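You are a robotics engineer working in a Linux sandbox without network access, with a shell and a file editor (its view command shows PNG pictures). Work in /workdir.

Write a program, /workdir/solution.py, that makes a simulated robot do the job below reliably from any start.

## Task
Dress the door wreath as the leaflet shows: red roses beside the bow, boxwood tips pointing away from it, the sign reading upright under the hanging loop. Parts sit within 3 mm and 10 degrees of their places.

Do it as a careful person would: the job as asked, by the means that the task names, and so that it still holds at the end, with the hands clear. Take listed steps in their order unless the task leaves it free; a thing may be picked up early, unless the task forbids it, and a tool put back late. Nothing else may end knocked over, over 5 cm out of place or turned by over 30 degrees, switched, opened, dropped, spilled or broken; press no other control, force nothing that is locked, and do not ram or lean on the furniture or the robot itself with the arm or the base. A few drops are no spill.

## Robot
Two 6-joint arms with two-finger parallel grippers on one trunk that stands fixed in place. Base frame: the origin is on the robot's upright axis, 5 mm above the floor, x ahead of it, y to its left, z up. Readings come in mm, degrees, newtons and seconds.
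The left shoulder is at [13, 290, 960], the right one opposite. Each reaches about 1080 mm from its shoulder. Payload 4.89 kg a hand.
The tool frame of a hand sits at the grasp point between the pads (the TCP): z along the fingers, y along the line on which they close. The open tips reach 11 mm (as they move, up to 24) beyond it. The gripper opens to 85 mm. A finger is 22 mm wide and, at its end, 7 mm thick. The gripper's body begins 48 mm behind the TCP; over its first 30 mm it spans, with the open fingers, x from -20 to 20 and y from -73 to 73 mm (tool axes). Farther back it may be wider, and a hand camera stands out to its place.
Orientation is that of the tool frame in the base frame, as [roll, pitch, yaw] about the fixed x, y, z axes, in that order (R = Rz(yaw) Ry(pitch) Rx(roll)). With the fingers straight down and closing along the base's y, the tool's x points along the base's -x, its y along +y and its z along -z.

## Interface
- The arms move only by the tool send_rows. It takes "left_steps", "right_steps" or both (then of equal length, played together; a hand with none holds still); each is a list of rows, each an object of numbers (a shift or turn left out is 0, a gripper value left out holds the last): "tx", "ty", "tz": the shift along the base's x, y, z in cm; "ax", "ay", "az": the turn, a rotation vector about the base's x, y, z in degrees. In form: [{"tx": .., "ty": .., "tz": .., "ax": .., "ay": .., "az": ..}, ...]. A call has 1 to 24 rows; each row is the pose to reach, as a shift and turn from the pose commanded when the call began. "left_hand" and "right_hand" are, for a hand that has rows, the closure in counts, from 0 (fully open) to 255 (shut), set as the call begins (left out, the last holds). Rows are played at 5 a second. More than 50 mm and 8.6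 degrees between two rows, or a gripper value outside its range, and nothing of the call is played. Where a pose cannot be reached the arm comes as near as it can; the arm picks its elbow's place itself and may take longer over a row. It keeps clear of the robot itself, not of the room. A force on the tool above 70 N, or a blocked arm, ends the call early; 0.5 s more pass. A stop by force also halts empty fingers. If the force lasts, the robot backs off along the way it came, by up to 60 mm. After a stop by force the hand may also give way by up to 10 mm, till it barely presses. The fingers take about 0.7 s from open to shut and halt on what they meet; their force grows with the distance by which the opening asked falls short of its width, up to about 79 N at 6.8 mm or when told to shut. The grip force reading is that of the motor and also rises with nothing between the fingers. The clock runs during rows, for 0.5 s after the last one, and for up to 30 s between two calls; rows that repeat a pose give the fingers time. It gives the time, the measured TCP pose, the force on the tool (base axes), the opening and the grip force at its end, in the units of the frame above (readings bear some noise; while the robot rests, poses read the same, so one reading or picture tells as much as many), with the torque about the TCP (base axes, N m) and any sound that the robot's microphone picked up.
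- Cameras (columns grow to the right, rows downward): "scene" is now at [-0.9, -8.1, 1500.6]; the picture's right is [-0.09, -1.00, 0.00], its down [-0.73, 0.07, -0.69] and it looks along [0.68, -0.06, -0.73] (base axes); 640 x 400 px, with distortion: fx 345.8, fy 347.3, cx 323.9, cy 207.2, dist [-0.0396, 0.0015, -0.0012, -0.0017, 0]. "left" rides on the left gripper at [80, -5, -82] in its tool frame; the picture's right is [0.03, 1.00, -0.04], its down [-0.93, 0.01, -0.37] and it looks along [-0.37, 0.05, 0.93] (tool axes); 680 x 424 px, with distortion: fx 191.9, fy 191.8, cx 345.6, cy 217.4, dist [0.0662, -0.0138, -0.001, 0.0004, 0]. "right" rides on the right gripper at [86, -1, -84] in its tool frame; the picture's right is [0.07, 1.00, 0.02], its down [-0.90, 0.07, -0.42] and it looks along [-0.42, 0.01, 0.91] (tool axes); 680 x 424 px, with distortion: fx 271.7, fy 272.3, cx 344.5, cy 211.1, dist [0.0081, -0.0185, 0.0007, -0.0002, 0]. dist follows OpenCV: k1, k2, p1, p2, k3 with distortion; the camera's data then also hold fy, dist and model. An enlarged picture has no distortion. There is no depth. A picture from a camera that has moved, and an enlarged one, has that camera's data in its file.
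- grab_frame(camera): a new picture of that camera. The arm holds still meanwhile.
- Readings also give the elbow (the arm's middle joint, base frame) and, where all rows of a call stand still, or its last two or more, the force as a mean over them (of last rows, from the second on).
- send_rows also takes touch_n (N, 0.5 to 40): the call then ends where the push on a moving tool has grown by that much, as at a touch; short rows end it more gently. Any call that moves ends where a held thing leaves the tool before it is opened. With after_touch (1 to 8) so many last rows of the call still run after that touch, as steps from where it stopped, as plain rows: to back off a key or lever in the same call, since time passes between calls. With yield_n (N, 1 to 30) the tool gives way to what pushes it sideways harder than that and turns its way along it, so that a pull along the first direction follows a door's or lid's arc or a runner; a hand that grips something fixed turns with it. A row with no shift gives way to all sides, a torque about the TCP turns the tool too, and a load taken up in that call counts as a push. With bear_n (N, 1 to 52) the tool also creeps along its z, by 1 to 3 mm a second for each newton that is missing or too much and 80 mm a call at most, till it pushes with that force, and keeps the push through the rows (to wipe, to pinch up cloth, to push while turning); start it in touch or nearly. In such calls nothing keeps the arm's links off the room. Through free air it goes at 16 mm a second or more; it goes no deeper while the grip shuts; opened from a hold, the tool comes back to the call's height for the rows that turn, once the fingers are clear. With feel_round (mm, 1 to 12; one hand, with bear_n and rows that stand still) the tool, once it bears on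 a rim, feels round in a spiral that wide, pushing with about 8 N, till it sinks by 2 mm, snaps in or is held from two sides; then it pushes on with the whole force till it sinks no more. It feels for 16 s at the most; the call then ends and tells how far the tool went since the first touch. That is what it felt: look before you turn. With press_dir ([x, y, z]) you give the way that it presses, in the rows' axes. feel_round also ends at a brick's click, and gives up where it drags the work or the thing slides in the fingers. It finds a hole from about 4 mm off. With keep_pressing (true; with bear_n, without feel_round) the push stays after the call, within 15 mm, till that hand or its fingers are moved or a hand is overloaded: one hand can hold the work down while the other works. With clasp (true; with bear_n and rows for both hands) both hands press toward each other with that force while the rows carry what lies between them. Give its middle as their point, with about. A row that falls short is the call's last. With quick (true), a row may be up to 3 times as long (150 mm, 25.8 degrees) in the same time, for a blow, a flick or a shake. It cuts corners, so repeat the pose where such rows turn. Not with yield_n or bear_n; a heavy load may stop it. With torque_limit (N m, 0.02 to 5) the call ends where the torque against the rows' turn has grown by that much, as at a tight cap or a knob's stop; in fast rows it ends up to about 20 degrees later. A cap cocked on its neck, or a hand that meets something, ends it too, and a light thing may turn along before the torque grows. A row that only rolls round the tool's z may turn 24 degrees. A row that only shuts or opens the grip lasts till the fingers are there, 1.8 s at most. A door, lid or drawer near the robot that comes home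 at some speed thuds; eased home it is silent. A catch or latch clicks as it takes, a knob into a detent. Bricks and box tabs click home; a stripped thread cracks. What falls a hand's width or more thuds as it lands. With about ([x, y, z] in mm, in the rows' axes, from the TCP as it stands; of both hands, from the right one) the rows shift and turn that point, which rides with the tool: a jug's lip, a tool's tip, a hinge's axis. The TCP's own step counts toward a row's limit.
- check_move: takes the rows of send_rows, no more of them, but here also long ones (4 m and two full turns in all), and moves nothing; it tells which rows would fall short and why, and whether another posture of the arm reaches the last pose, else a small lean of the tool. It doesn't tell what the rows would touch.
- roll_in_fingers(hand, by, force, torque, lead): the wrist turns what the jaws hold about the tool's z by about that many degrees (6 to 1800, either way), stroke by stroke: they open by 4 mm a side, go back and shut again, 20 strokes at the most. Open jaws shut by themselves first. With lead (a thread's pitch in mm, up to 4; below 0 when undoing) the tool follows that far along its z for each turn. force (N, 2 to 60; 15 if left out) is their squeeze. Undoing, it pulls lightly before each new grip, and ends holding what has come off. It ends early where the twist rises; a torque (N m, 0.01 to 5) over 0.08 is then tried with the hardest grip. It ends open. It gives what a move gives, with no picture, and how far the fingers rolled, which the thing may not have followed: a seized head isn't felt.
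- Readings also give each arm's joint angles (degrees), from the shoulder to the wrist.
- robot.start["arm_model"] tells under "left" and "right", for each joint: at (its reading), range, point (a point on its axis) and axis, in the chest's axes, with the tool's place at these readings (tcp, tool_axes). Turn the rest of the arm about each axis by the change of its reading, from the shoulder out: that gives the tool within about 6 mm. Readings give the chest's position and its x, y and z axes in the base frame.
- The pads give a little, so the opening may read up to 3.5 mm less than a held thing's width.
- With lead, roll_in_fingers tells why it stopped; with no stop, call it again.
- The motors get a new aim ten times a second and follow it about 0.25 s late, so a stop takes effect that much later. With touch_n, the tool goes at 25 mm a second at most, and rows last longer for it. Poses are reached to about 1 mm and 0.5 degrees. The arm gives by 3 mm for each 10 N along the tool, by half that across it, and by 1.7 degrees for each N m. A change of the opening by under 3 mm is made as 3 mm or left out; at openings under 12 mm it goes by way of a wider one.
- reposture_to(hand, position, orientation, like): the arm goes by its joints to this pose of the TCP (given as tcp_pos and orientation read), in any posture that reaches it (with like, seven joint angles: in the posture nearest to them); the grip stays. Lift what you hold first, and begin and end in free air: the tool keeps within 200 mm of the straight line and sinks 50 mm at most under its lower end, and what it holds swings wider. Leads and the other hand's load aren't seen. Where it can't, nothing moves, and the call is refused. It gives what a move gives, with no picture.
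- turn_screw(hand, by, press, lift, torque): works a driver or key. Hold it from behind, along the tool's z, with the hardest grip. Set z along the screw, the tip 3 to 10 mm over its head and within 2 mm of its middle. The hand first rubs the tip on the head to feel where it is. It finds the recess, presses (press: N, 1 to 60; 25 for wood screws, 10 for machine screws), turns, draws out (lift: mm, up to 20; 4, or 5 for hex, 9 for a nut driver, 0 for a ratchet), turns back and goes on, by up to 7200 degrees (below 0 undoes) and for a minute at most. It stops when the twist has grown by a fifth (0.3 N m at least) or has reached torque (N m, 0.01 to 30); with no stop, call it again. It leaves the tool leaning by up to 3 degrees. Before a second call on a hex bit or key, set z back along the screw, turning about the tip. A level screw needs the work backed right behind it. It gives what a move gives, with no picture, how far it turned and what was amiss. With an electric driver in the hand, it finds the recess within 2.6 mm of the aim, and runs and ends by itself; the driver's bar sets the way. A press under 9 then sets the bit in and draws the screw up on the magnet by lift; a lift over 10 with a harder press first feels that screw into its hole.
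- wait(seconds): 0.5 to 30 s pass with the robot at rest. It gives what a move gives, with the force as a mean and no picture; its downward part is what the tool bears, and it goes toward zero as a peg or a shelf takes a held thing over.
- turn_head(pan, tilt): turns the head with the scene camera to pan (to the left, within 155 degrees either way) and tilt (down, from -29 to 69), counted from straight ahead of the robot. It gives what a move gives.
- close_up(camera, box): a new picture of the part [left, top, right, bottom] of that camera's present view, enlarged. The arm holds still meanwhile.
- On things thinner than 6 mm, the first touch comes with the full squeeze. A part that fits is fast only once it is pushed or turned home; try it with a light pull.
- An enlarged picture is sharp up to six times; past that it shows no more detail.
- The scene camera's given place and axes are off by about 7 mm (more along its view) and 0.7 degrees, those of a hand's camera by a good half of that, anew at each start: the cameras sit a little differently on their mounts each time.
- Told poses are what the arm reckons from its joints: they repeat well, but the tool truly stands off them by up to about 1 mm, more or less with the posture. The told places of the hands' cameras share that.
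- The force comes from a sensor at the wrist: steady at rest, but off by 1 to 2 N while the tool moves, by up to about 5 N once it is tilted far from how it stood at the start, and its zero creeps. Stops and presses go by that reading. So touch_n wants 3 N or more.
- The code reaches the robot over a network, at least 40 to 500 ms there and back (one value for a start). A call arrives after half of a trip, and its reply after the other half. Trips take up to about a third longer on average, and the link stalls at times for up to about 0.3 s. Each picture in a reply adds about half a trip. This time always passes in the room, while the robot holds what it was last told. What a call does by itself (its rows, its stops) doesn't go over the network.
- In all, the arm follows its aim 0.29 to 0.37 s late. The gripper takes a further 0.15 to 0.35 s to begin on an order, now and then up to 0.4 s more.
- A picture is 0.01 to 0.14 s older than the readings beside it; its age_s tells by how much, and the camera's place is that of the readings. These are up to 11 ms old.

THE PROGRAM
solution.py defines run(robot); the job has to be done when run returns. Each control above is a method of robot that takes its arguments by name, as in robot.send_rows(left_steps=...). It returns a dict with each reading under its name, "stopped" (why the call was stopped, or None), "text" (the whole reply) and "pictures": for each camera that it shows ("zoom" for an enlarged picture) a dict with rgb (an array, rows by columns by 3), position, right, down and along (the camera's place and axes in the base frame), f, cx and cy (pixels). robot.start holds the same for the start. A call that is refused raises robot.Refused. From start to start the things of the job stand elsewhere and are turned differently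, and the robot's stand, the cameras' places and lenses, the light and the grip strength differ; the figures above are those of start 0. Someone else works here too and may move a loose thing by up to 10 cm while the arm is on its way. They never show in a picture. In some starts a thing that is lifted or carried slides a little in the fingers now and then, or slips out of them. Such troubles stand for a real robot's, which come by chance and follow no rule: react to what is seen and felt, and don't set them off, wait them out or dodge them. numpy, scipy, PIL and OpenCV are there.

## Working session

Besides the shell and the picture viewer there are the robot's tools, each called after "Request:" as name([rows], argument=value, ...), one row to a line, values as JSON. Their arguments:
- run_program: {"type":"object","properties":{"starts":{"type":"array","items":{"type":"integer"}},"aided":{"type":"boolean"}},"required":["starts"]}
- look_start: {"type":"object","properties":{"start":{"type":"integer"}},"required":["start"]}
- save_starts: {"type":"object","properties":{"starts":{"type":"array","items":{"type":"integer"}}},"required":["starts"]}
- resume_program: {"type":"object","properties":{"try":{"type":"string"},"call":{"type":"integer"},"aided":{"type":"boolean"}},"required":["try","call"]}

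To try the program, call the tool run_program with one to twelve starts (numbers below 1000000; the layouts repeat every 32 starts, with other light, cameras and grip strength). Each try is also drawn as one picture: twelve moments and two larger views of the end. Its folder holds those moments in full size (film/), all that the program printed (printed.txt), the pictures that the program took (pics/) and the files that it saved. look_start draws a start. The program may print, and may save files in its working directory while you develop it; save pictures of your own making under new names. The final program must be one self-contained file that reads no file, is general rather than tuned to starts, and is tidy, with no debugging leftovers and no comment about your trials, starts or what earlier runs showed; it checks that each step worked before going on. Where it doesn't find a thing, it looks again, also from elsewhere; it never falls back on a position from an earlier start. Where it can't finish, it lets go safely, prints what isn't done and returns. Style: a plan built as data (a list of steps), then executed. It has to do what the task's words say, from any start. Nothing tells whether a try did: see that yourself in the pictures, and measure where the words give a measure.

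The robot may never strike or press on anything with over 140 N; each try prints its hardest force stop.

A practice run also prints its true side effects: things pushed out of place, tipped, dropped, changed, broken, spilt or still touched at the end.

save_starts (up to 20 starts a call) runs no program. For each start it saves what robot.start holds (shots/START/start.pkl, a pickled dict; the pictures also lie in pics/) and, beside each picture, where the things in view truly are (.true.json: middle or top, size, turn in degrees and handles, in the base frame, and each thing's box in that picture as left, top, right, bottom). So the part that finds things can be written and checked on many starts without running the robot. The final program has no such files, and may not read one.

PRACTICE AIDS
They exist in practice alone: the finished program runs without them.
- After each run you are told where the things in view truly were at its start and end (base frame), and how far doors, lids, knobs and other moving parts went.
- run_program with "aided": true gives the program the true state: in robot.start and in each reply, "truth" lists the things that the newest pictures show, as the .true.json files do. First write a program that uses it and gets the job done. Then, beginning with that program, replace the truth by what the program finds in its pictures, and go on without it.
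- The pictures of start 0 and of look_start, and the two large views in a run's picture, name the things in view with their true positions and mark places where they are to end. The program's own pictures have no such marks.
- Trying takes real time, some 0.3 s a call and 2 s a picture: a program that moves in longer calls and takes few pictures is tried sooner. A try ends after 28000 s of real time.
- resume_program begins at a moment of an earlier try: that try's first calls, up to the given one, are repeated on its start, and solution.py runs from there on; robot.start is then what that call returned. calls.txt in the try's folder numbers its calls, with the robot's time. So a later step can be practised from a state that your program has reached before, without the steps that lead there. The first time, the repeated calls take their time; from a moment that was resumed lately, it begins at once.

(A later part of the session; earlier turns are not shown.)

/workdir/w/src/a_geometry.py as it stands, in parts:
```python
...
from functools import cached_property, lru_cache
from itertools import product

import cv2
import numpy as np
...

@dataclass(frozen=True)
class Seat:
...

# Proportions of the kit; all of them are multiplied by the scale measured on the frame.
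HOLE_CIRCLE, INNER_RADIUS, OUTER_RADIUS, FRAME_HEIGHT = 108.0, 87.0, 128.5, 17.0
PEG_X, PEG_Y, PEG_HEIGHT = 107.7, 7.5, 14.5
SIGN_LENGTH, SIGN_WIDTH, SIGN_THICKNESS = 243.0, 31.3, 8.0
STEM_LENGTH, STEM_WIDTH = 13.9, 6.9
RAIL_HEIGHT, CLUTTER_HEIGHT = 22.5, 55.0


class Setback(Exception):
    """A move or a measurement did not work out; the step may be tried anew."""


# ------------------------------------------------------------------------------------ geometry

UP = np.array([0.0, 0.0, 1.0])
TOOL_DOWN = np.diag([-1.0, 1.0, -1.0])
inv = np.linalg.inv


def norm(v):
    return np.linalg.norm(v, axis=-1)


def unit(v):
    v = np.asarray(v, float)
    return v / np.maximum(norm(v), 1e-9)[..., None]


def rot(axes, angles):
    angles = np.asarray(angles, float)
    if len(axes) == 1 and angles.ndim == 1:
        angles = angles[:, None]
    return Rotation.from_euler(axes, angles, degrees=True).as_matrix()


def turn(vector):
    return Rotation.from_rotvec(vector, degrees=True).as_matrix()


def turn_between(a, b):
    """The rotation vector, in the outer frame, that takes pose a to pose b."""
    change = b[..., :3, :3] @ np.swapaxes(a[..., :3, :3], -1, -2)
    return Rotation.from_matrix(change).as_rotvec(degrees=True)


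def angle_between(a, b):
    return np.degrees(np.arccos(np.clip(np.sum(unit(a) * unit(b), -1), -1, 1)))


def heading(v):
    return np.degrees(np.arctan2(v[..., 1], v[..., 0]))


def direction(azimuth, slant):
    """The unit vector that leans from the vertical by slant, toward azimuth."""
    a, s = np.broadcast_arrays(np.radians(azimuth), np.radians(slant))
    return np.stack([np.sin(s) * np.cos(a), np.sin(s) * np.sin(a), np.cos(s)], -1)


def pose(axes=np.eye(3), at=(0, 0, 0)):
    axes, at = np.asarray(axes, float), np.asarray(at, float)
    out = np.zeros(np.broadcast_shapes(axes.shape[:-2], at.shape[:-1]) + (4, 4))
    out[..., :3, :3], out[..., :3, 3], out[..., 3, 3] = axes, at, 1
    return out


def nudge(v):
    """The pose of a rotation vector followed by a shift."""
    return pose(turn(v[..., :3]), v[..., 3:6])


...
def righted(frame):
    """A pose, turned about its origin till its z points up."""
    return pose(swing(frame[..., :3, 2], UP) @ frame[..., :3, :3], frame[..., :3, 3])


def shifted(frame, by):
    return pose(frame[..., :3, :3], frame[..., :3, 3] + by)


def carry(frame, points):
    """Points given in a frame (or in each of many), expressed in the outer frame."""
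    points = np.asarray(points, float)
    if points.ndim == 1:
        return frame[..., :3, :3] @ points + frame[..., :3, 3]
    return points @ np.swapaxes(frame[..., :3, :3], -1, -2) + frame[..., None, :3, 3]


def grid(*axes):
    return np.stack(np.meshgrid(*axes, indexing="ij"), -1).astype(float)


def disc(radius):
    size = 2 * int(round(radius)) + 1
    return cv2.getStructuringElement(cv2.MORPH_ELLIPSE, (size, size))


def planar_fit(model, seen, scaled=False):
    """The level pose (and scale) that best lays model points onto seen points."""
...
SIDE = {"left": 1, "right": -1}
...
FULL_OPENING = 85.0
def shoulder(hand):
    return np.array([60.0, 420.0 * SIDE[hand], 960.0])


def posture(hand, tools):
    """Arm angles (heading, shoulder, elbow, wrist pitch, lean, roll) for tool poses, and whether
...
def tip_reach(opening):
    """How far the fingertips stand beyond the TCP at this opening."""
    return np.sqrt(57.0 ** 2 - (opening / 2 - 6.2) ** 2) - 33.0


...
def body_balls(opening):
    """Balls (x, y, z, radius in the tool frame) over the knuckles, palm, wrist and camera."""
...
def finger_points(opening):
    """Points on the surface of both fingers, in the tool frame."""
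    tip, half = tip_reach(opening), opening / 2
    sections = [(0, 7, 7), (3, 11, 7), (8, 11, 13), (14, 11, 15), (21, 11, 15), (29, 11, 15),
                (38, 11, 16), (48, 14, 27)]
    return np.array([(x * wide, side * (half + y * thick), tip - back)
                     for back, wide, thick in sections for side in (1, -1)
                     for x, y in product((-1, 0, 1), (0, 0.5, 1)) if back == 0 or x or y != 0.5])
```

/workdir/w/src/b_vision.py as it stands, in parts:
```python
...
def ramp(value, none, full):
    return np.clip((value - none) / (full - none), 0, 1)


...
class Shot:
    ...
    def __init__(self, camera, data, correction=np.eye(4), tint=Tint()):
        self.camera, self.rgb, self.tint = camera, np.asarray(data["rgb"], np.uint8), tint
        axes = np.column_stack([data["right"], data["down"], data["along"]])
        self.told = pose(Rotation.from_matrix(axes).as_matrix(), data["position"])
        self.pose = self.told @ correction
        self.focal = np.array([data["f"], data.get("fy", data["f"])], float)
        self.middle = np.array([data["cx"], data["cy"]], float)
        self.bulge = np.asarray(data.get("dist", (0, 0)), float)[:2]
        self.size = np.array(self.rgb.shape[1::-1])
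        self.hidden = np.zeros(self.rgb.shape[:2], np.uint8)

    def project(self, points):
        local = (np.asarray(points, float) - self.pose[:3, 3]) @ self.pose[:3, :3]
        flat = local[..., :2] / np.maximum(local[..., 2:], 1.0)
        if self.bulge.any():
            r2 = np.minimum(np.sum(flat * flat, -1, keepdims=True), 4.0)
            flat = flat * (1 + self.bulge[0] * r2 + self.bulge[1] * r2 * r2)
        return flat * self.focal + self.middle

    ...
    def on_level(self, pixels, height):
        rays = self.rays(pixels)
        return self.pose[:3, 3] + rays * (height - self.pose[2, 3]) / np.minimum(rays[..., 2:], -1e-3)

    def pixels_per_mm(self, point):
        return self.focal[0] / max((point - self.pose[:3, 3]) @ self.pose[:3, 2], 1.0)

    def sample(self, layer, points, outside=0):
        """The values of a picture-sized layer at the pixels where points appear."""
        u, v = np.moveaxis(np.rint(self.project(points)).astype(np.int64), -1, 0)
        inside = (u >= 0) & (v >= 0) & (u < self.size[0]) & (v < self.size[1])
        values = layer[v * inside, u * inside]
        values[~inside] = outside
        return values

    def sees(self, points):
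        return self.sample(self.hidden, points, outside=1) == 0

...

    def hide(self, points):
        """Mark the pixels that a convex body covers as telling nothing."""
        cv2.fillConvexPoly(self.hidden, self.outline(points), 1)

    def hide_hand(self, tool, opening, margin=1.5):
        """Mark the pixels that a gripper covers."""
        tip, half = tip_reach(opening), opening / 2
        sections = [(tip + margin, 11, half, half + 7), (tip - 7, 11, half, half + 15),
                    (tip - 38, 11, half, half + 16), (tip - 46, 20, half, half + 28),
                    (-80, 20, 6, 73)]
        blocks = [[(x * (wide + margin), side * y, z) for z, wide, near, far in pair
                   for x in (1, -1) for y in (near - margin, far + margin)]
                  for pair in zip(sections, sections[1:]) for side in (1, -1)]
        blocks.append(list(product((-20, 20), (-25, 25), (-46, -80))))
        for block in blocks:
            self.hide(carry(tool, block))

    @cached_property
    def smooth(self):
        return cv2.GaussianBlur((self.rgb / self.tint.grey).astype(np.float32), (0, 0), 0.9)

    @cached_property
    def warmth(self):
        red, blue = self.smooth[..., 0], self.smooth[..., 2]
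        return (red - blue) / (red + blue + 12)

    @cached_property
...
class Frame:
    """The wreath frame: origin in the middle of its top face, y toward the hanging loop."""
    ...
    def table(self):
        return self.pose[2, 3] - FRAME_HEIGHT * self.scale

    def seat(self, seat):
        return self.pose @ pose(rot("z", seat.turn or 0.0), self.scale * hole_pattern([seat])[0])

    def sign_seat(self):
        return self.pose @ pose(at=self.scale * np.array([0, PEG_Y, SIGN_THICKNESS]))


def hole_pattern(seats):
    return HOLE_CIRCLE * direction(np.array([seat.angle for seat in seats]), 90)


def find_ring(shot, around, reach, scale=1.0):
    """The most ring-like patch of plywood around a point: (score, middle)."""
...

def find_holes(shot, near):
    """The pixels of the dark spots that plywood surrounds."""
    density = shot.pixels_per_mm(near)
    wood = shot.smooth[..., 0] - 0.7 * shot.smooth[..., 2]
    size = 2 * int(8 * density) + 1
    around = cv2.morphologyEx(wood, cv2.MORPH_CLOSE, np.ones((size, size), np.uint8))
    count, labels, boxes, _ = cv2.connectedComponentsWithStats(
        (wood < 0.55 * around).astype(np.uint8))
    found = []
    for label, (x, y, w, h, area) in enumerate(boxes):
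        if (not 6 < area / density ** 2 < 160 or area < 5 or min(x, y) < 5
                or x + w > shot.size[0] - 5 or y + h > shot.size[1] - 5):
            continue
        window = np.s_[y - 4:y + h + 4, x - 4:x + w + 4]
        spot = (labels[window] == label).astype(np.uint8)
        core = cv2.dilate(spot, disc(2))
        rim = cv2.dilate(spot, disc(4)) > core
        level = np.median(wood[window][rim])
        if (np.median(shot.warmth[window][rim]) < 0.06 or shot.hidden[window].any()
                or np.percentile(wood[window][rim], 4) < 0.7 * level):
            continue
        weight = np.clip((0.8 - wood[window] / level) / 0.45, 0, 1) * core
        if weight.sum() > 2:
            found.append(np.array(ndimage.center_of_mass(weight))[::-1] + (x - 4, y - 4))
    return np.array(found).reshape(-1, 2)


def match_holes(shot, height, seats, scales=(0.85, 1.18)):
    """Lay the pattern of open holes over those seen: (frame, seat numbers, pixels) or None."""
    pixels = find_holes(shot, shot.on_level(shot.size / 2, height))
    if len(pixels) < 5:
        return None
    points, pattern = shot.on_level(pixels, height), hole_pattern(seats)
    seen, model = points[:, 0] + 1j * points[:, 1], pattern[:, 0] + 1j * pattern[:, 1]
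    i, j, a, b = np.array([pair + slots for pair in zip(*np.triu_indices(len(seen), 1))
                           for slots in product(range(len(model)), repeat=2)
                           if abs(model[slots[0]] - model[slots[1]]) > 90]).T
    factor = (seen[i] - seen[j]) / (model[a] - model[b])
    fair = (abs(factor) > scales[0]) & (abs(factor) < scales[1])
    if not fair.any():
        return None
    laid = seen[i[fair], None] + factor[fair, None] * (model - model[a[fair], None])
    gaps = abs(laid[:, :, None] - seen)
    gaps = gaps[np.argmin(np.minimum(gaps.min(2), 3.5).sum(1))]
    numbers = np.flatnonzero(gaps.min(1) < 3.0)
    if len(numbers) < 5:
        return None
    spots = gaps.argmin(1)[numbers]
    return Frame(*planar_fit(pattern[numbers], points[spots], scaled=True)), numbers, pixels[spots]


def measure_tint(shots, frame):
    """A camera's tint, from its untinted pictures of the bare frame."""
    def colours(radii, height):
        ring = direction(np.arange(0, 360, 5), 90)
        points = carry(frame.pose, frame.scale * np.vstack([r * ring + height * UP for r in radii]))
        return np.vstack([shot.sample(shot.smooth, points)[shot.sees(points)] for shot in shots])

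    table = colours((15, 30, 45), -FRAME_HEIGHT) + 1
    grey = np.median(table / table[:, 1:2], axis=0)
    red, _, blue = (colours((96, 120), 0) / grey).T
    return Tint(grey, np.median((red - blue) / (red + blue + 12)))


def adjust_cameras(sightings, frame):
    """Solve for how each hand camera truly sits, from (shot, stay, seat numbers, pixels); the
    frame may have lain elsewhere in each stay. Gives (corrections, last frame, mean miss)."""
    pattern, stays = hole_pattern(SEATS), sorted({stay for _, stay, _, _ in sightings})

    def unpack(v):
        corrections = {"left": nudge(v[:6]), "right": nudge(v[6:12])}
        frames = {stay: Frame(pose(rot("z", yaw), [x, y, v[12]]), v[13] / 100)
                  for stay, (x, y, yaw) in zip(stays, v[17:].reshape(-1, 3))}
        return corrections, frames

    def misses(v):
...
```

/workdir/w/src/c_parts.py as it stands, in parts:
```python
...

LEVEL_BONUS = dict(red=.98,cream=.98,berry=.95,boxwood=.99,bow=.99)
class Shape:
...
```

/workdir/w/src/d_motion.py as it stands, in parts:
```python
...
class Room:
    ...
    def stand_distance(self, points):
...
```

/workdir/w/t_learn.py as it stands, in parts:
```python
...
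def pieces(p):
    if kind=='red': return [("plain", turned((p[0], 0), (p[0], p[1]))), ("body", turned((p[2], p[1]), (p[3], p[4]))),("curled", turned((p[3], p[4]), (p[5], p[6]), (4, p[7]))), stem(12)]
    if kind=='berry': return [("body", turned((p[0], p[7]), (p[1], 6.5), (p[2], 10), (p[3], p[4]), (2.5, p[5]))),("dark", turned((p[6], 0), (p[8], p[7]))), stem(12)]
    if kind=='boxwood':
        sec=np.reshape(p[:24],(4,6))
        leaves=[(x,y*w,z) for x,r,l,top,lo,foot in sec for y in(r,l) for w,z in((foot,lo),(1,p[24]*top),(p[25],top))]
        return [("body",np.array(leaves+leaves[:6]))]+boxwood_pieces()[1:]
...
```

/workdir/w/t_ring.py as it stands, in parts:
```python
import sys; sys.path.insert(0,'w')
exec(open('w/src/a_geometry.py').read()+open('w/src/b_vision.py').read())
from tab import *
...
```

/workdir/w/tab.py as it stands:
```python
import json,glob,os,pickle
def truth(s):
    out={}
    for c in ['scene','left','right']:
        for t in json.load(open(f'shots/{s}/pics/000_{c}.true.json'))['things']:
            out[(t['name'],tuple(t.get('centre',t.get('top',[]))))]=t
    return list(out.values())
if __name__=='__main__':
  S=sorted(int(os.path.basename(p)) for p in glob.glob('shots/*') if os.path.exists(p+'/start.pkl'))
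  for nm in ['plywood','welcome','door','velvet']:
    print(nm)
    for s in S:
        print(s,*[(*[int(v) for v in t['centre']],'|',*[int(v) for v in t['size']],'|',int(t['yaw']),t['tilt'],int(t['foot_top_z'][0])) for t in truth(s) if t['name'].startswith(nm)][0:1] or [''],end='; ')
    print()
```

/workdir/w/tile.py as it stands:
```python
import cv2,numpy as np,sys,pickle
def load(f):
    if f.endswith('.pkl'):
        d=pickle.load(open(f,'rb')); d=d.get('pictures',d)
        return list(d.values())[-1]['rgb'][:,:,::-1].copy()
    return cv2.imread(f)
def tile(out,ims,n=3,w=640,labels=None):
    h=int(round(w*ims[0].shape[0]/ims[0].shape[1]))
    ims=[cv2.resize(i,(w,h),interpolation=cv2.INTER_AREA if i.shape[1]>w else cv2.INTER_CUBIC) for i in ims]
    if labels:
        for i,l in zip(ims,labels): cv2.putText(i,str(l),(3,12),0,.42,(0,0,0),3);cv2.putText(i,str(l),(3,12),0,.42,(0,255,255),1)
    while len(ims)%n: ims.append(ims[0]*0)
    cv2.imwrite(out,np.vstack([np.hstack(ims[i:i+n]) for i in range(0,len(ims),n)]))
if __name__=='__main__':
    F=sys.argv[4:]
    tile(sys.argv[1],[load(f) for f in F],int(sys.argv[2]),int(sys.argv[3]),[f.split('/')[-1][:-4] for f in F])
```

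View /workdir/w/a.png

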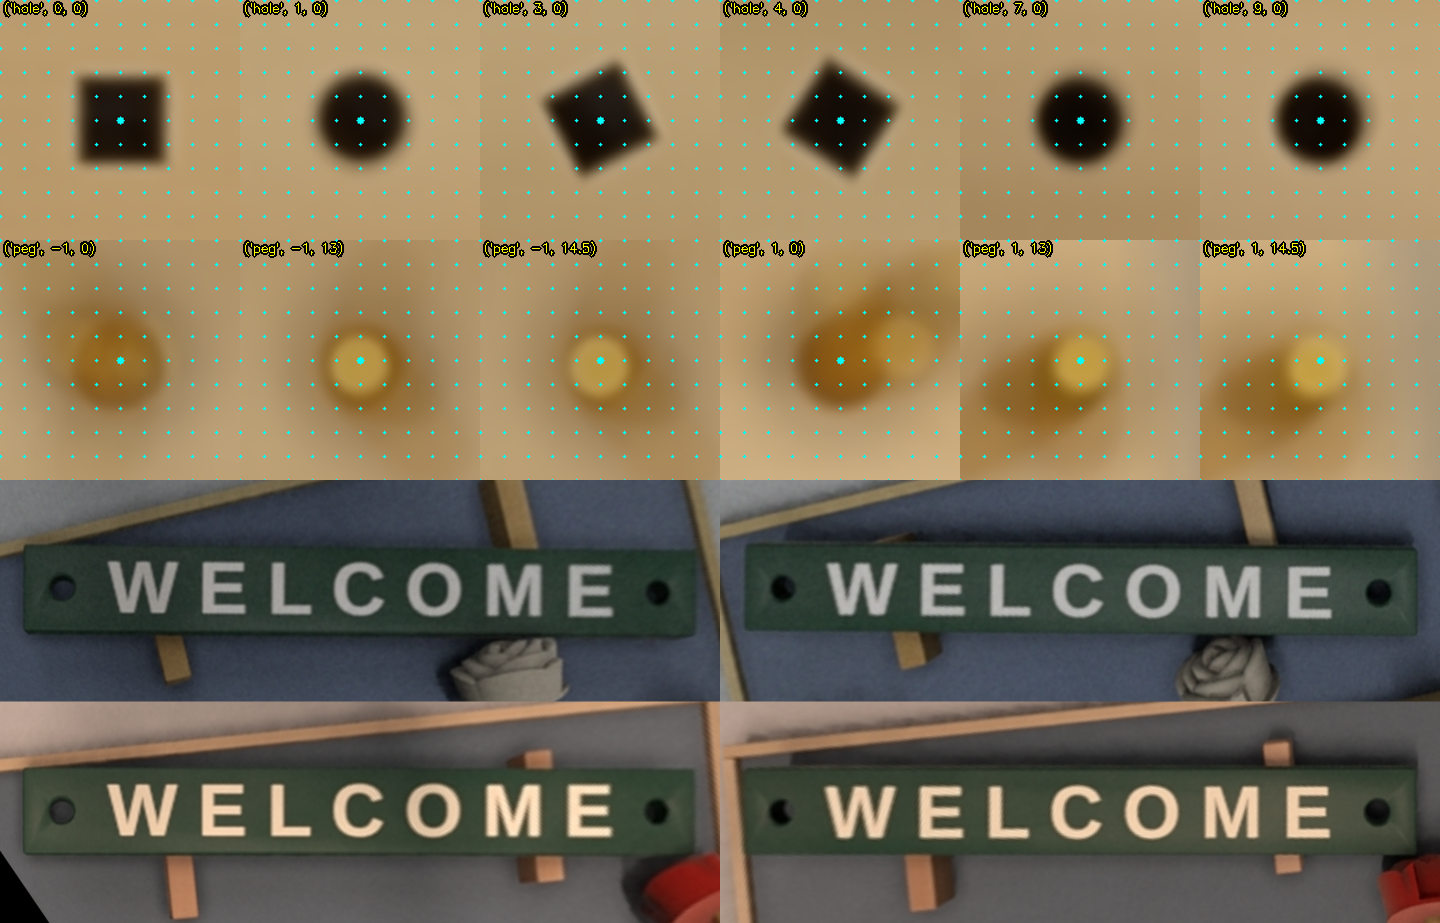

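```bash
cd /workdir; python3 - <<'E'
p='w/src/a_geometry.py'; s=open(p).read()
a=s.index('@dataclass(frozen=True)'); b=s.index('class Setback')
s=s[:a]+'''# Proportions of the kit; all of them are multiplied by the scale measured on the frame.
HOLE_CIRCLE, INNER_RADIUS, OUTER_RADIUS, FRAME_HEIGHT = 108.0, 87.0, 128.5, 17.0
PEG_X, PEG_Y, PEG_HEIGHT = 107.75, 7.2, 14.0
SIGN_LENGTH, SIGN_WIDTH, SIGN_THICKNESS = 243.0, 31.0, 7.8
LETTERS = [(-91, -66), (-57, -41), (-32, -17), (-10, 9), (17, 37), (45, 65), (75, 91)]
STEM_LENGTH, STEM_WIDTH = 13.9, 6.9
FELT_HEIGHT, RAIL_HEIGHT, CLUTTER_HEIGHT = 9.5, 22.5, 55.0


@dataclass(frozen=True)
class Seat:
    """A place on the frame: the kind of part it takes, its angle from the frame's x axis (y points
    to the hanging loop), the turn of that part and the distance from the frame's middle."""
    name: str
    kind: str
    angle: float
    turn: float = 0.0
    radius: float = HOLE_CIRCLE


PLAN = [
    {"do": "find_frame", "says": "find the wreath frame"},
    {"do": "find_leaflet", "says": "find the leaflet's stand"},
    {"do": "calibrate", "says": "calibrate the hand cameras"},
    {"do": "fit_parts", "says": "put the sign on its pegs", "seats": [
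        Seat("sign", "sign", 90.0, radius=PEG_Y)]},
    {"do": "fit_parts", "says": "fit the bow", "seats": [
        Seat("bow", "bow", 270.0)]},
    {"do": "fit_parts", "says": "fit the red roses beside the bow", "seats": [
        Seat("left red rose", "red", 234.65),
        Seat("right red rose", "red", 305.35)]},
    {"do": "fit_parts", "says": "fit the boxwood, tips away from the bow", "seats": [
        Seat("lower left boxwood", "boxwood", 207.5, 117.5),
        Seat("lower right boxwood", "boxwood", 332.5, 62.5),
        Seat("upper left boxwood", "boxwood", 146.5, 56.5),
        Seat("upper right boxwood", "boxwood", 33.5, 123.5)]},
    {"do": "fit_parts", "says": "fit the berries", "seats": [
        Seat("left berries", "berry", 120.0),
        Seat("right berries", "berry", 60.0)]},
    {"do": "fit_parts", "says": "fit the cream roses by the loop", "seats": [
        Seat("left cream rose", "cream", 100.7),
        Seat("right cream rose", "cream", 79.3)]},
    {"do": "check_wreath", "says": "check the finished wreath"},
]
SEATS = [seat for step in PLAN for seat in step.get("seats", [])]
HOLES = [seat for seat in SEATS if seat.kind != "sign"]


'''+s[b:]
s=s.replace('''    sections = [(0, 7, 7), (3, 11, 7), (8, 11, 13), (14, 11, 15), (21, 11, 15), (29, 11, 15),
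                (38, 11, 16), (48, 14, 27)]''','''    sections = [(0, 10.5, 7), (7, 11, 12), (14, 11, 14), (24, 11, 14), (36, 11, 16), (48, 14, 27)]''')
s=s.replace("for x, y in product((-1, 0, 1), (0, 0.5, 1)) if back == 0 or x or y != 0.5])","for x, y in product((-1, 0, 1), (0, 1))])")
open(p,'w').write(s)

p='w/src/b_vision.py'; s=open(p).read()
s=s.replace('''rot("z", seat.turn or 0.0)''','rot("z", seat.turn)')
s=s.replace('''
    def sign_seat(self):
        return self.pose @ pose(at=self.scale * np.array([0, PEG_Y, SIGN_THICKNESS]))
''','')
s=s.replace("return HOLE_CIRCLE * direction(np.array([seat.angle for seat in seats]), 90)","return np.array([seat.radius * direction(seat.angle, 90) for seat in seats]).reshape(-1, 3)")
s=s.replace("hole_pattern(SEATS)","hole_pattern(HOLES)")
s=s.replace('''def measure_tint(''','''def follow_holes(shot, frame, seats, slack=5.0):
    """The frame, moved onto the open holes that show near their expected places, and where each
    of these holes was seen."""
    seen = shot.on_level(find_holes(shot, shot.on_level(shot.size / 2, frame.middle[2])),
                         frame.middle[2])
    pattern = frame.scale * hole_pattern(seats)
    if not len(seen) or not len(pattern):
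        return frame, {}
    misses = seen - carry(frame.pose, pattern)[:, None]
    numbers = np.flatnonzero(norm(misses).min(1) < slack)
    if not len(numbers):
        return frame, {}
    spots = norm(misses).argmin(1)[numbers]
    if norm(np.ptp(pattern[numbers], axis=0)) > 35:
        where, _ = planar_fit(pattern[numbers], seen[spots])
    else:
        where = shifted(frame.pose, misses[numbers, spots].mean(0))
    return Frame(where, frame.scale), {seats[n]: seen[spot] for n, spot in zip(numbers, spots)}


def regain_frame(shot, frame, open_holes):
    """Find the frame again after it has been moved, or None."""
    score, middle = find_ring(shot, frame.middle, 140, frame.scale)
    seen = shot.on_level(find_holes(shot, middle), middle[2])
    if score < 0.02 or not len(seen) or not open_holes:
        return None
    twists = np.arange(-60.0, 61.0)
    poses = pose(rot("z", twists) @ frame.pose[:3, :3], middle)
    gaps = norm(carry(poses, frame.scale * hole_pattern(open_holes))[:, :, None] - seen).min(2)
    best = np.argmin(np.minimum(gaps, 10).sum(1) + abs(twists) / 20)
    frame, holes = follow_holes(shot, Frame(poses[best], frame.scale), open_holes, slack=9.0)
    return frame if holes else None


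def measure_tint(''')
s=s.replace('''    def hide(self, points):
        """Mark the pixels that a convex body covers as telling nothing."""
        cv2.fillConvexPoly(self.hidden, self.outline(points), 1)

    def hide_hand(self, tool, opening, margin=1.5):
        """Mark the pixels that a gripper covers."""
        tip, half = tip_reach(opening), opening / 2
        sections = [(tip + margin, 11, half, half + 7), (tip - 7, 11, half, half + 15),
                    (tip - 38, 11, half, half + 16), (tip - 46, 20, half, half + 28),
                    (-80, 20, 6, 73)]
        blocks = [[(x * (wide + margin), side * y, z) for z, wide, near, far in pair
                   for x in (1, -1) for y in (near - margin, far + margin)]
                  for pair in zip(sections, sections[1:]) for side in (1, -1)]
        blocks.append(list(product((-20, 20), (-25, 25), (-46, -80))))
        for block in blocks:
            self.hide(carry(tool, block))
''','''    def covered(self, bodies, margin=0.0):
        """A mask of the pixels within so many mm of convex bodies, each given by its corners."""
        mask = np.zeros_like(self.hidden)
        for corners in bodies:
            if ((corners - self.pose[:3, 3]) @ self.pose[:3, 2]).min() > 1:
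                outline = self.outline(corners)
                rim = min(2 * margin * self.pixels_per_mm(corners.mean(0)), 200)
                cv2.fillConvexPoly(mask, outline, 1)
                cv2.polylines(mask, [outline], True, 1, int(rim) + 1)
        return mask

    def hide(self, bodies, margin=0.0):
        """Mark the pixels that convex bodies cover as telling nothing."""
        self.hidden |= self.covered(bodies, margin)

    def local_density(self, level):
        """Pixels per mm in the middle of the picture, for things at this height."""
        return self.pixels_per_mm(self.on_level(self.size / 2, level))
''')
s=s.replace("        self.hidden = np.zeros(self.rgb.shape[:2], np.uint8)\n","        self.hidden = np.zeros(self.rgb.shape[:2], np.uint8)\n        self.screened = self.unchanged = np.zeros_like(self.hidden)\n")
s=s.replace('''def find_holes(shot, near):
    """The pixels of the dark spots that plywood surrounds."""
    density = shot.pixels_per_mm(near)''','''def find_holes(shot, height):
    """The pixels of the dark spots that plywood surrounds."""
    density = shot.local_density(height)''')
s=s.replace("find_holes(shot, shot.on_level(shot.size / 2, height))","find_holes(shot, height)")
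s=s.replace('''find_holes(shot, shot.on_level(shot.size / 2, frame.middle[2])),
                         frame.middle[2])''',"find_holes(shot, frame.middle[2]), frame.middle[2])").replace("find_holes(shot, middle)","find_holes(shot, middle[2])")
s=s.replace('''    @cached_property
    def smooth(self):''','''    def compare(self, backdrop):
        """Note which pixels look as in an earlier picture from the same place."""
        ratio = np.log((self.smooth + 8) / (backdrop.smooth + 8))
        self.unchanged = ramp(abs(ratio - np.median(ratio, (0, 1))).max(2), 0.16, 0.08)

    @cached_property
    def smooth(self):''')
open(p,'w').write(s)

p='w/src/a_geometry.py'; s=open(p).read()
s+='''

def gripper_blocks(tool, opening):
    """Convex bodies that make up the fingers and the palm."""
    tip, half = tip_reach(opening), opening / 2
    sections = [(tip, 11, half, half + 7), (tip - 7, 11, half, half + 15),
                (tip - 38, 11, half, half + 16), (tip - 46, 20, half, half + 28), (-80, 20, 6, 73)]
    blocks = [[(x * wide, side * y, z) for z, wide, *ys in pair for x in (1, -1) for y in ys]
              for pair in zip(sections, sections[1:]) for side in (1, -1)]
    blocks.append(list(product((-20, 20), (-25, 25), (-46, -80))))
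    return [carry(tool, corners) for corners in blocks]
'''
open(p,'w').write(s)

p='w/src/c_parts.py'; s=open(p).read()
a=s.index('LEVEL_BONUS =')
s=s[:a]+'''def sign_pieces():
    half = np.array([-0.5, 0.5])
    return [("body", block(SIGN_LENGTH * half, SIGN_WIDTH * half, (0, SIGN_THICKNESS)))]


@dataclass(frozen=True)
class Pinch:
    """A way to take a part: the point between the pads, the axis along which they close, the
    part's width there, how far past the point the fingertips may go (best first), and a cost."""
    point: tuple
    axis: int
    width: float
    depths: tuple
    cost: float = 0.0


@dataclass(frozen=True)
class Kind:
    colour: str
    pieces: callable
    pinches: list
    round: bool = False
    soft: bool = False
    least_cover: float = 0.68
    upright_share: float = 0.98


ROSE = dict(pieces=rose_pieces, pinches=[Pinch((0, 0, 10), 1, 33.5, (7, 4, 1))], round=True,
            soft=True, least_cover=0.8)
KINDS = {
    "red": Kind("red", **ROSE),
    "cream": Kind("cream", **ROSE),
    "berry": Kind("red", berry_pieces, [Pinch((0, 0, 10), 1, 25.5, (8, 5.5, 3))], round=True,
                  upright_share=0.94),
    "boxwood": Kind("leaf", boxwood_pieces, [
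        Pinch((6, 0, 10), 1, 46.5, (8, 5, 2)), Pinch((16, 0, 10), 1, 47, (8, 5, 2), 0.7),
        Pinch((1.5, 0, 9), 0, 63, (7, 4), 3),
        *[Pinch((21, y, 12), 2, 25, (8, 4), 6) for y in (-8, 8)]]),
    "bow": Kind("red", bow_pieces, [
        Pinch((0, 0, 12), 1, 21, (6.5, 4, 2)),
        *[Pinch((x, 0, 12), 2, 24, (4, 0), 5) for x in (-30, 30)]], soft=True),
    "sign": Kind("paint", sign_pieces, [
        Pinch((x, 0, 4), 1, SIGN_WIDTH, (6, 4, 2), (x / 25) ** 2) for x in range(-48, 49, 12)],
        upright_share=0.99),
}


class Shape:
    """A kind of part at the kit's scale, as convex pieces. The origin is the point that comes to
    lie on the frame (the root of a pick's stem), and z points up from there."""

    def __init__(self, name, scale):
        self.name, self.kind, self.scale = name, KINDS[name], scale
        self.pieces = [(material, scale * corners) for material, corners in self.kind.pieces()]
        self.corners = np.vstack([corners for _, corners in self.pieces])
        self.middle = scale * np.array({"bow": (0, -6, 10), "sign": (0, 0, 4)}.get(name, (0, 0, 10)))
        self.radius = norm(self.corners - self.middle).max()

    def bodies(self, where):
        return [carry(where, corners) for _, corners in self.pieces]

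    def balls(self, where):
        """Small balls (x, y, z, radius) spread over the part."""
        ends = self.corners[np.argmax(self.corners @ block(*[(-1, 0, 1)] * 3).T, axis=0)]
        ends = np.unique(np.round(ends / 8), axis=0) * 8
        points = np.vstack([ends, (ends[:, :1] * (0.5, 0, 0))[abs(ends[:, 0]) > 60], self.middle])
        return np.column_stack([carry(where, points), np.full(len(points), 7.0)])

    def layer(self, shot, density):
        """How much each pixel looks like the part's body."""
        colours = shot.colours
        if self.name == "sign":
            return cv2.morphologyEx(cv2.medianBlur(colours["paint"], 5), cv2.MORPH_CLOSE,
                                    disc(min(6 * density, 30)))
        if self.name == "boxwood":
            return np.maximum(colours["leaf"], 0.7 * colours["dark"])
        return colours[self.kind.colour]


def climb(merit, steps, tries):
    """Maximise a function near zero; the rows of steps span the first trials."""
    simplex = np.vstack([np.zeros(len(steps)), np.eye(len(steps))])
    best = minimize(lambda v: -merit(v @ steps), simplex[0], method="Nelder-Mead", options={
        "initial_simplex": simplex, "maxfev": tries, "xatol": 0.02, "fatol": np.inf})
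    return -best.fun, best.x @ steps


class Match:
    """Scores poses of a shape by drawing it over the colours of several pictures, each cut down
    to the surroundings of some points. With squash, the shape is that much narrower along y."""
    MATERIALS = (None, "body", "curled", "plain", "wood", "dark")

    def __init__(self, shape, shots, around, margin, density=1.2, body_weight=1.0, squash=1.0):
        self.shape, self.density, self.body_weight = shape, density, body_weight
        ends = np.cumsum([0] + [len(corners) for _, corners in shape.pieces])
        self.spans = [(self.MATERIALS.index(material), slice(a, b))
                      for (material, _), a, b in zip(shape.pieces, ends, ends[1:])]
        self.middles = np.array([corners.mean(0) for _, corners in shape.pieces])
        self.views = [self.cut(shot, np.atleast_2d(around), margin, squash) for shot in shots]

    def cut(self, shot, around, margin, squash):
        density = shot.pixels_per_mm(around.mean(0))
        zoom = self.density / density
        pixels = zoom * np.clip(shot.project(around), 0, shot.size)
        corner = pixels.min(0) - margin * self.density
        size = (np.ptp(pixels, axis=0) + 2 * margin * self.density).astype(int)
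        cut = np.column_stack([zoom * np.eye(2), -corner])
        lens = np.vstack([np.column_stack([np.diag(shot.focal), shot.middle]), UP])
        matrix = np.vstack([cut, UP]) @ lens @ inv(shot.pose)[:3] * (1, squash, 1, 1)

        def crop(layer, outside=0.0):
            layer = cv2.GaussianBlur(layer.astype(np.float32), (0, 0), max(0.3 / zoom, 0.7))
            return cv2.warpAffine(layer, cut, size.tolist(), borderValue=outside)

        colours = shot.colours
        dark = np.maximum.reduce([colours[name] for name in ("dark", "paint", "leaf")])
        body, wood, dark = (2 * crop(layer) - 1
                            for layer in (self.shape.layer(shot, density), colours["wood"], dark))
        stale = crop(shot.unchanged)
        body, wood, dark = (layer - stale * np.maximum(layer + 0.3, 0) for layer in (body, wood, dark))
        wood -= 1.1 * np.maximum(cv2.morphologyEx(wood, cv2.MORPH_OPEN, disc(7.5 * self.density)), 0)
        inner = cv2.erode((body > 0).astype(np.float32), disc(2 * self.density))
        grain = cv2.GaussianBlur(crop(shot.grain) * inner, (0, 0), 1.5 * self.density)
        grain /= cv2.GaussianBlur(inner, (0, 0), 1.5 * self.density) + 1e-3
        curl = 0.5 * inner * (2 * ramp(grain, 0.01, 0.035) - 1)
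        gains = self.body_weight * np.array([0 * body, body, body + curl, body - curl, wood, dark])
        gains[self.MATERIALS.index("wood")] = wood
        gains = (gains - crop(shot.screened) * np.minimum(gains, 0)) * (1 - crop(shot.hidden, 1.0))
        return matrix, gains, np.arange(body.size).reshape(body.shape)

    def draw(self, where, view, drift=0.0):
        """For each pixel, the offset of its material's layer among the gains."""
        matrix, _, cells = view
        matrix = matrix @ where
        points = self.shape.corners @ matrix[:, :3].T + matrix[:, 3]
        pixels = points[:, :2] / np.maximum(points[:, 2:], 5) + (drift * self.density, 0)
        pixels = (16 * pixels).astype(np.int32)
        canvas = np.zeros(cells.shape, np.int32)
        for piece in np.argsort(-self.middles @ matrix[2, :3]):
            material, span = self.spans[piece]
            cv2.fillConvexPoly(canvas, cv2.convexHull(pixels[span]), material * cells.size,
                               cv2.LINE_8, 4)
        return canvas

    def score(self, where, drift=0.0):
        return sum(view[1].take(self.draw(where, view, drift) + view[2]).sum() for view in self.views)

    def agreement(self, where, drift=0.0, material=None):
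        """For each picture: how much of the drawn shape (or of one material) has the right
        colour, and how much of a band round it has the body's colour too."""
        result = []
        for view in self.views:
            _, gains, cells = view
            canvas = self.draw(where, view, drift)
            inside = canvas == self.MATERIALS.index(material) * cells.size if material else canvas > 0
            near, far = (cv2.dilate(inside.astype(np.uint8), disc(r * self.density)) for r in (2, 5))
            result.append([np.sum(values > 0.01) / max(np.sum(abs(values) > 0.01), 1)
                           for values in (gains.take(canvas + cells)[inside], gains[1][far > near])])
        return np.array(result).T

    def refine(self, where, reach=1.0, tries=200, tilting=True):
        """The best pose near a given one, with its score."""
        pivot, angle = pose(at=self.shape.middle), min(15, 600 / self.shape.radius)
        free = [tilting, tilting, not self.shape.kind.round, True, True, True]
        steps = reach * np.diag([angle] * 3 + [4] * 3)[free]
        before, after = where @ pivot, inv(pivot)
        score, v = climb(lambda v: self.score(before @ nudge(v) @ after), steps, tries)
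        return score, before @ nudge(v) @ after

    def settle(self, where):
        """Polish a pose; one that looks as good upright is taken to be upright."""
        for reach in (-0.4, 0.2):
            score, where = self.refine(where, reach)
        level = righted(where @ pose(at=self.shape.middle)) @ pose(at=-self.shape.middle)
        level_score, level = self.refine(level, 0.4, tilting=False)
        return level if level_score > self.shape.kind.upright_share * score else where

    def search(self, middle):
        """The best pose, however it is turned, of a shape whose middle is near a point."""
        is_round = self.shape.kind.round
        ups = direction(137.5 * np.arange(100), np.degrees(np.arccos(np.linspace(1, -1, 100))))
        axes = rot("ZY", np.column_stack([heading(ups), angle_between(ups, UP)]))
        if not is_round:
            axes = (axes[:, None] @ rot("z", np.arange(0, 360, 20))).reshape(-1, 3, 3)
        poses = pose(axes, middle) @ pose(at=-self.shape.middle)
        poses = poses[np.argsort([-self.score(where) for where in poses])]
        found = []
        while len(poses) and len(found) < (8 if is_round else 20):
            found.append(self.refine(poses[0], tries=110))
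            apart = (angle_between(poses[0, :3, 2], poses[:, :3, 2]) if is_round
                     else norm(turn_between(poses[0], poses)))
            poses = poses[apart > 40]
        found = [self.refine(where, 0.7) for _, where in sorted(found, key=itemgetter(0))[-3:]]
        return self.settle(max(found, key=itemgetter(0))[1])


def common_view(shots, layers, points):
    """The least value that the pictures show at each point, and how many of them see it."""
    values = np.array([shot.sample(np.where(shot.hidden, np.inf, layer).astype(np.float32), points,
                                   outside=np.inf) for shot, layer in zip(shots, layers)])
    count = np.isfinite(values).sum(0)
    return np.where(count > 0, values.min(0), 0), count


def disc_mean(layer, outer, inner=-1.0):
    steps = np.arange(-int(outer), int(outer) + 1)
    radius = norm(grid(steps, steps))
    kernel = ((radius <= outer) & (radius > inner)).astype(np.float32)
    return cv2.filter2D(layer.astype(np.float32), -1, kernel / kernel.sum())


def table_map(shots, layers, frame, heights, cell):
    """(points, values): what pictures agree on at some heights over the table round the frame."""
    steps = np.arange(-600, 601, cell)
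    points = grid(steps, steps, frame.scale * np.array(heights)) + (*frame.middle[:2], frame.table)
    values, count = common_view(shots, layers, points)
    return points, values * np.minimum(0.1 + 0.45 * count, 1)


def spot_picks(shape, shots, frame):
    """Points where overview pictures seem to show this kind of pick, the likeliest first."""
    cell = 4.0
    layers = [shot.colours[shape.kind.colour] for shot in shots]
    points, values = table_map(shots, layers, frame, (14, 25, 36), cell)
    inner, clear = shape.scale / cell * np.array(
        {"bow": (36, 54), "boxwood": (18, 40), "berry": (10, 18)}.get(shape.name, (15, 24)))
    score = disc_mean(values, inner) - 0.9 * disc_mean(values, clear + 3, clear)
    score *= (2.0 if shape.name == "bow" else 1.0) * ramp(norm((points - frame.middle)[..., :2]), 800, 450)
    found = []
    while len(found) < 5 and score.max() > 0.25:
        found.append(points[np.unravel_index(np.argmax(score), score.shape)])
        score[norm((points - found[-1])[..., :2]) < clear * cell] = 0
    return [pose(at=point - shape.middle) for point in found]


def spot_sign(shape, shots, frame):
    """Rough poses, either way round, of long dark green patches in overview pictures."""
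    layers = [shape.layer(shot, shot.local_density(frame.table)) for shot in shots]
    points, values = table_map(shots, layers, frame, [RAIL_HEIGHT], 3.0)
    mask = cv2.morphologyEx((values[..., 0] > 0.4).astype(np.uint8), cv2.MORPH_OPEN, disc(2))
    _, labels, boxes, _ = cv2.connectedComponentsWithStats(cv2.dilate(mask, disc(4)))
    found = []
    for label in 1 + np.argsort(-boxes[1:, 4])[:3]:
        patch = points[(labels == label) & (mask > 0), 0]
        along = np.linalg.svd(patch - patch.mean(0), full_matrices=False)[2][0]
        if 120 < np.ptp(patch @ along) < 300:
            found.append(pose(rot("z", heading(along)), patch.mean(0) - shape.middle))
    return found


def locate_pick(shape, shots, guess, table):
    """The pose of a pick that close pictures show near a guess, or None."""
    steps = np.arange(-60, 61, 3.0)
    near = carry(guess, shape.middle)
    points = grid(steps, steps, np.arange(2, CLUTTER_HEIGHT + 10, 3.0)) + (*near[:2], table)
    values, count = common_view(shots, [shot.colours[shape.kind.colour] for shot in shots], points)
    solid = values * (count >= len(shots) - 1)
    heap = ndimage.gaussian_filter(solid, shape.radius / 8, mode="constant")
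    heap *= ramp(norm((points - near)[..., :2]), 110, 10)
    middle = points[np.unravel_index(np.argmax(heap), heap.shape)]
    weights = solid * (norm(points - middle) < 0.8 * shape.radius)
    if weights.sum() < 60:
        return None
    middle = np.tensordot(weights, points, 3) / weights.sum()
    match = Match(shape, shots, middle, shape.radius + 18)
    where = match.search(middle)
    cover, spill = match.agreement(where)
    log("locate", shape.name, where[:3, 3], angle_between(where[:3, 2], UP), 100 * cover, 100 * spill)
    fits = cover.mean() > shape.kind.least_cover and cover.min() > 0.45 and spill.mean() < 0.42
    return where if fits else None


def reads_forward(shape, shots, where):
    """How much better the sign's letters fit along its x axis than against it."""
    along = np.arange(-95.0, 95.1)
    ink = np.any([(along > a) & (along < b) for a, b in LETTERS], axis=0)
    points = carry(where, shape.scale * grid(along, np.arange(-9, 10), [SIGN_THICKNESS])[:, :, 0])
    lead = 0.0
    for shot in shots:
        seen = shot.sees(points).all(1)
        light = shot.sample(shot.smooth[..., 0], points).max(1)[seen]
        if seen.sum() > 80:
            lead += np.corrcoef(light, ink[seen])[0, 1] - np.corrcoef(light, ink[::-1][seen])[0, 1]
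    return lead / len(shots)


def locate_sign(shape, shots, guess):
    """The pose of the sign near a guess, with x in its reading direction, or None."""
    match = Match(shape, shots, carry(guess, shape.corners), 45, density=0.7)
    where = match.refine(match.refine(guess, 3.0, tilting=False)[1], -1.0)[1]
    match = Match(shape, shots, carry(where, shape.corners), 10, density=1.6)
    where = match.settle(where)
    cover, spill = match.agreement(where)
    lead = reads_forward(shape, shots, where)
    log("sign", where[:3, 3], heading(where[:3, 0]), angle_between(where[:3, 2], UP), 100 * cover, 100 * spill, lead * 100)
    if cover.min() < 0.8 or spill.mean() > 0.3 or not abs(lead) > 0.1:
        return None
    return where if lead > 0 else where @ pose(rot("z", 180))


def locate_in_hand(shape, own, sides, guess, squash):
    """The pose of a held pick in the tool's frame, or None. The pictures (one by the hand's own
    camera, several from the side while it rolled) have their poses in that frame; all the side
    views may be off by the same drift."""
    pivot = pose(at=shape.middle)
    around = carry(guess, shape.middle), shape.radius + 15
    match = Match(shape, [own, *sides], *around, density=1.6, body_weight=0.4, squash=squash)
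    leans = [np.eye(3), *turn(25 * np.vstack([np.eye(3), -np.eye(3)]))]
    _, where = max((match.refine(guess @ pivot @ pose(lean) @ inv(pivot), tries=130) for lean in leans),
                   key=itemgetter(0))
    for reach in (-0.5, 0.2):
        _, where = match.refine(where, reach)
    cover = match.agreement(where)[0]
    pivot = pose(at=-shape.scale * STEM_LENGTH / 2 * UP)
    match = Match(shape, sides, (where @ pivot)[:3, 3], 15, density=6, body_weight=0.15, squash=squash)
    drift = 0.0
    for reach in (1.0, -0.4, 0.15):
        before = where @ pivot
        steps = reach * np.diag([5, 5, 0, 1, 1, 1, 1])[[0, 1, 3, 4, 5, 6]]
        _, v = climb(lambda v: match.score(before @ nudge(v) @ inv(pivot), drift + v[6]), steps, 220)
        where, drift = before @ nudge(v) @ inv(pivot), drift + v[6]
    stem_cover = match.agreement(where, drift, "wood")[0]
    log("in hand", (inv(guess) @ where)[:3, 3], turn_between(guess, where), "drift", drift, 100 * cover, 100 * stem_cover)
    return where if np.median(cover) > 0.6 and np.sort(stem_cover)[1] > 0.75 else None
'''
open(p,'w').write(s)
p='w/src/a_geometry.py'; s=open(p).read()
s=s.replace("from itertools import product\n","from itertools import product\nfrom operator import itemgetter\n"); open(p,'w').write(s)
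E
cat > w/src/e_grasp.py <<'E'


# ------------------------------------------------------------------------------------ grasps


class Relief:
    """The heights of whatever lies on the table round a point."""
    CELL, REACH = 2.5, 200.0

    def __init__(self, middle, frame):
        steps = np.arange(-self.REACH, self.REACH + 1, self.CELL)
        self.frame = frame
        self.ground = grid(steps, steps, [0])[:, :, 0] + (*middle[:2], frame.table)
        self.height = np.zeros(self.ground.shape[:2])

    def ceiling(self, shot):
        """For each pixel, the greatest height that a thing of its colour can have."""
        colours, density = shot.colours, shot.local_density(self.frame.table)
        cream = cv2.morphologyEx(colours["cream"], cv2.MORPH_OPEN, disc(4 * density))
        paint = cv2.morphologyEx(cv2.medianBlur(colours["paint"], 5), cv2.MORPH_CLOSE, disc(4 * density))
        heights = [(colours["felt"], FELT_HEIGHT), (colours["wood"], RAIL_HEIGHT),
                   (paint, RAIL_HEIGHT + SIGN_THICKNESS), (cream, 44), (colours["dark"], 44),
                   (colours["red"], CLUTTER_HEIGHT), (colours["leaf"], CLUTTER_HEIGHT)]
        ceiling = np.max([(layer > 0.5) * np.float32(height) for layer, height in heights], axis=0)
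        return self.frame.scale * cv2.morphologyEx(ceiling, cv2.MORPH_CLOSE, disc(1.5 * density))

    def carve(self, overview, close=(), without=()):
        """Leave standing what no picture shows to be empty. Close pictures overrule the older
        overview, and the bodies given as without do not count."""
        levels = np.arange(0.5, CLUTTER_HEIGHT / self.CELL) * self.CELL
        points = self.ground[:, :, None] + levels[:, None] * UP
        limit, count = common_view(overview, map(self.ceiling, overview), points)
        limit[count == 0] = RAIL_HEIGHT
        if close:
            own = [shot.covered(without, 2.5) for shot in close]
            ceilings = [np.maximum(self.ceiling(shot), 99.0 * mask) for shot, mask in zip(close, own)]
            near, count = common_view(close, ceilings, points)
            limit = np.where(count > 1, near, limit)
            behind = sum(shot.sample(mask, points) for shot, mask in zip(close, own))
            limit[(behind >= 3) | (limit == 99)] = 0
        self.height = np.max((limit > levels) * (levels + self.CELL / 2), axis=2)
        self.height = ndimage.grey_opening(self.height, (2, 2))
        return self

    def add_wreath(self, bodies):
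        """Put in the frame and the convex bodies of the parts that sit on it."""
        scale = self.frame.scale
        local = carry(inv(self.frame.pose), self.ground)[..., :2] / scale
        ring = (norm(local) > INNER_RADIUS) & (norm(local) < OUTER_RADIUS)
        self.height[ring & (self.height < scale * RAIL_HEIGHT + self.CELL)] = scale * FRAME_HEIGHT
        for side in (1, -1):
            self.height[norm(local - (side * PEG_X, PEG_Y)) < 4] = scale * (FRAME_HEIGHT + PEG_HEIGHT)
        for corners in bodies:
            near = norm((self.ground - corners.mean(0))[..., :2]) < norm(np.ptp(corners, axis=0))
            faces = ConvexHull(corners, qhull_options="QJ").equations
            room = -(self.ground[near] @ faces[:, :3].T + faces[:, 3])
            roofs = faces[:, 2] > 1e-3
            top = (room[:, roofs] / faces[roofs, 2]).min(1, initial=CLUTTER_HEIGHT)
            within = (room - top[:, None] * faces[:, 2]).min(1) > -0.3
            self.height[near] = np.maximum(self.height[near], top * within)
        return self

    @cached_property
    def distances(self):
        """Signed distances to the relief, on a grid of boxes that stands on the table."""
        levels = np.arange(0.5, 42) * self.CELL
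        above = levels - self.height[..., None]
        outside, inside = (ndimage.distance_transform_edt(side) for side in (above > 0, above <= 0))
        rough = self.CELL * np.where(above > 0, outside - 0.5, 0.5 - inside)
        return np.where(abs(above) < abs(rough) + self.CELL / 2, above, rough)

    def distance(self, points):
        cells = (points - self.ground[0, 0]) / self.CELL - 0.5 * UP
        found = ndimage.map_coordinates(self.distances, np.moveaxis(cells, -1, 0), order=1, mode="nearest")
        return np.maximum(found, points[..., 2] - self.frame.table - self.height.max())

    def clearance(self, tools, opening):
        """The free space round the hand at each pose; far below zero where it meets the table."""
        fingers, body = carry(tools, finger_points(opening)), body_balls(opening)
        free = np.minimum(self.distance(fingers).min(1),
                          (self.distance(carry(tools, body[:, :3])) - body[:, 3]).min(1))
        return np.where(fingers[..., 2].min(1) < self.frame.table + 1.2, -99, free)


def crowding(clearance, wanted=4.0):
    return (np.maximum(wanted - clearance, 0) / 2) ** 2


def tilt(tools):
    return angle_between(tools[..., :3, 2], -UP)


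def backed(tools, by):
    return tools @ pose(at=-by * UP)


def spins(shape):
    """The turns about the stem that leave a shape as it is."""
    return pose(rot("z", np.arange(0, 360, 15 if shape.kind.round else 360)))


def holds(shape):
    """Tool poses in a part's frame that pinch it, with the points pinched, widths and costs."""
    found = []
    for pinch in shape.kind.pinches:
        point, width = shape.scale * np.array(pinch.point), shape.scale * pinch.width
        base = [rot("z", 90), np.eye(3), rot("x", 90)][pinch.axis] @ TOOL_DOWN
        for flip, swivel, depth, aside in product((0,) if shape.kind.round else (0, 180),
                                                  range(-180, 180, 12), pinch.depths, (0, -4, 4)):
            tool = pose(base @ rot("ZY", (flip, swivel)), point)
            found.append((tool @ pose(at=(aside, 0, shape.scale * depth - tip_reach(width))), point, width,
                          pinch.cost + 0.35 * (pinch.depths[0] - depth) + 0.2 * abs(aside)))
    return [np.array(column) for column in zip(*found)]


@dataclass
class Grasp:
    hand: str
    shape: Shape
    tool: np.ndarray
    held: np.ndarray
    width: float
    opening: float
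    direct: bool


class Planner:
    """Chooses how a part is taken, seated or laid down."""
    RELEASE = 6.0

    def __init__(self, arms, frame, overview, seated):
        self.arms, self.frame, self.overview, self.seated = arms, frame, overview, seated
        self.wreath = Relief(frame.middle, frame).add_wreath(seated)
        self.loose = Relief(frame.middle, frame).carve(overview).add_wreath(seated)

    def strain(self, hand, tools, opening):
        """The cost of working at each pose with an arm; infinite where that cannot be done."""
        nothing = np.zeros((0, 4))
        free = self.arms.clearance(hand, tools, opening, low=True, other=False, load=nothing)
        hover = shifted(backed(tools, 25), 45 * UP)
        free = np.minimum(free, self.arms.clearance(hand, hover, opening, True, False, nothing))
        q = posture(hand, tools)[0]
        cost = (q[:, 5] / 170) ** 4 + ramp(q[:, 2], 40, 15) + ramp(free, 15, 0)
        return np.where(free > 0, cost, np.inf)

    def seatings(self, hand, shape, holds, width, seats):
        """For each hold, the best way to seat the part: (cost, seat number, tool pose). The tool
        may stop a little short, where the stem is guided and the part drops the rest."""
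        places = np.array([self.frame.seat(seat) for seat in seats])[:, None] @ spins(shape)
        shorts = np.array([0.0, 2.0, 4.0, 6.0])
        tools = (places[:, :, None] @ pose(at=shorts[:, None] * UP)) @ holds[:, None, None, None]
        cost = (tilt(tools) / 25) ** 2 + 0.5 * shorts + 0.25 * np.arange(len(seats))[:, None, None]
        tools, cost = tools.reshape(-1, 4, 4), cost.ravel()
        cost[tilt(tools) > 62] = np.inf
        for opening in (width - 3, width + self.RELEASE):
            live = np.isfinite(cost)
            free = self.wreath.clearance(tools[live], opening)
            cost[live] += np.where(free > 0, crowding(free, 2.5), np.inf)
        live = np.isfinite(cost)
        cost[live] += np.minimum(0.5 * crowding(self.loose.clearance(tools[live], opening), 0), 6)
        cost[live] += self.strain(hand, tools[live], opening)
        cost, tools = cost.reshape(len(holds), -1), tools.reshape(len(holds), -1, 4, 4)
        best, rows = cost.argmin(1), np.arange(len(holds))
        return cost[rows, best], best * len(seats) // cost.shape[1], tools[rows, best]

    def grasp(self, shape, where, shots, seats, failed):
        """The best grasp of a part that lies at where, unlike those that have failed."""
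        relief = Relief(where[:3, 3], self.frame).carve(self.overview, shots, shape.bodies(where))
        relief.add_wreath(self.seated)
        in_part, points, widths, costs = holds(shape)
        attitudes = rot("YX", grid(np.arange(-58, 36, 6), np.arange(-42, 43, 14)).reshape(-1, 2))
        leftover = angle_between(in_part[:, None, 2, :3], (attitudes @ TOOL_DOWN)[:, 2] * (-1, 1, 1)).min(1)
        best_cost, best = np.inf, None
        for width in np.unique(widths):
            mine = np.flatnonzero(widths == width)
            skews = np.array([0, -11, 11, -22, 22])
            pivots = pose(in_part[mine, :3, :3], points[mine])
            skewed = pivots[:, None] @ pose(rot("x", skews)) @ (inv(pivots) @ in_part[mine])[:, None]
            tools = where @ spins(shape) @ skewed[:, :, None]
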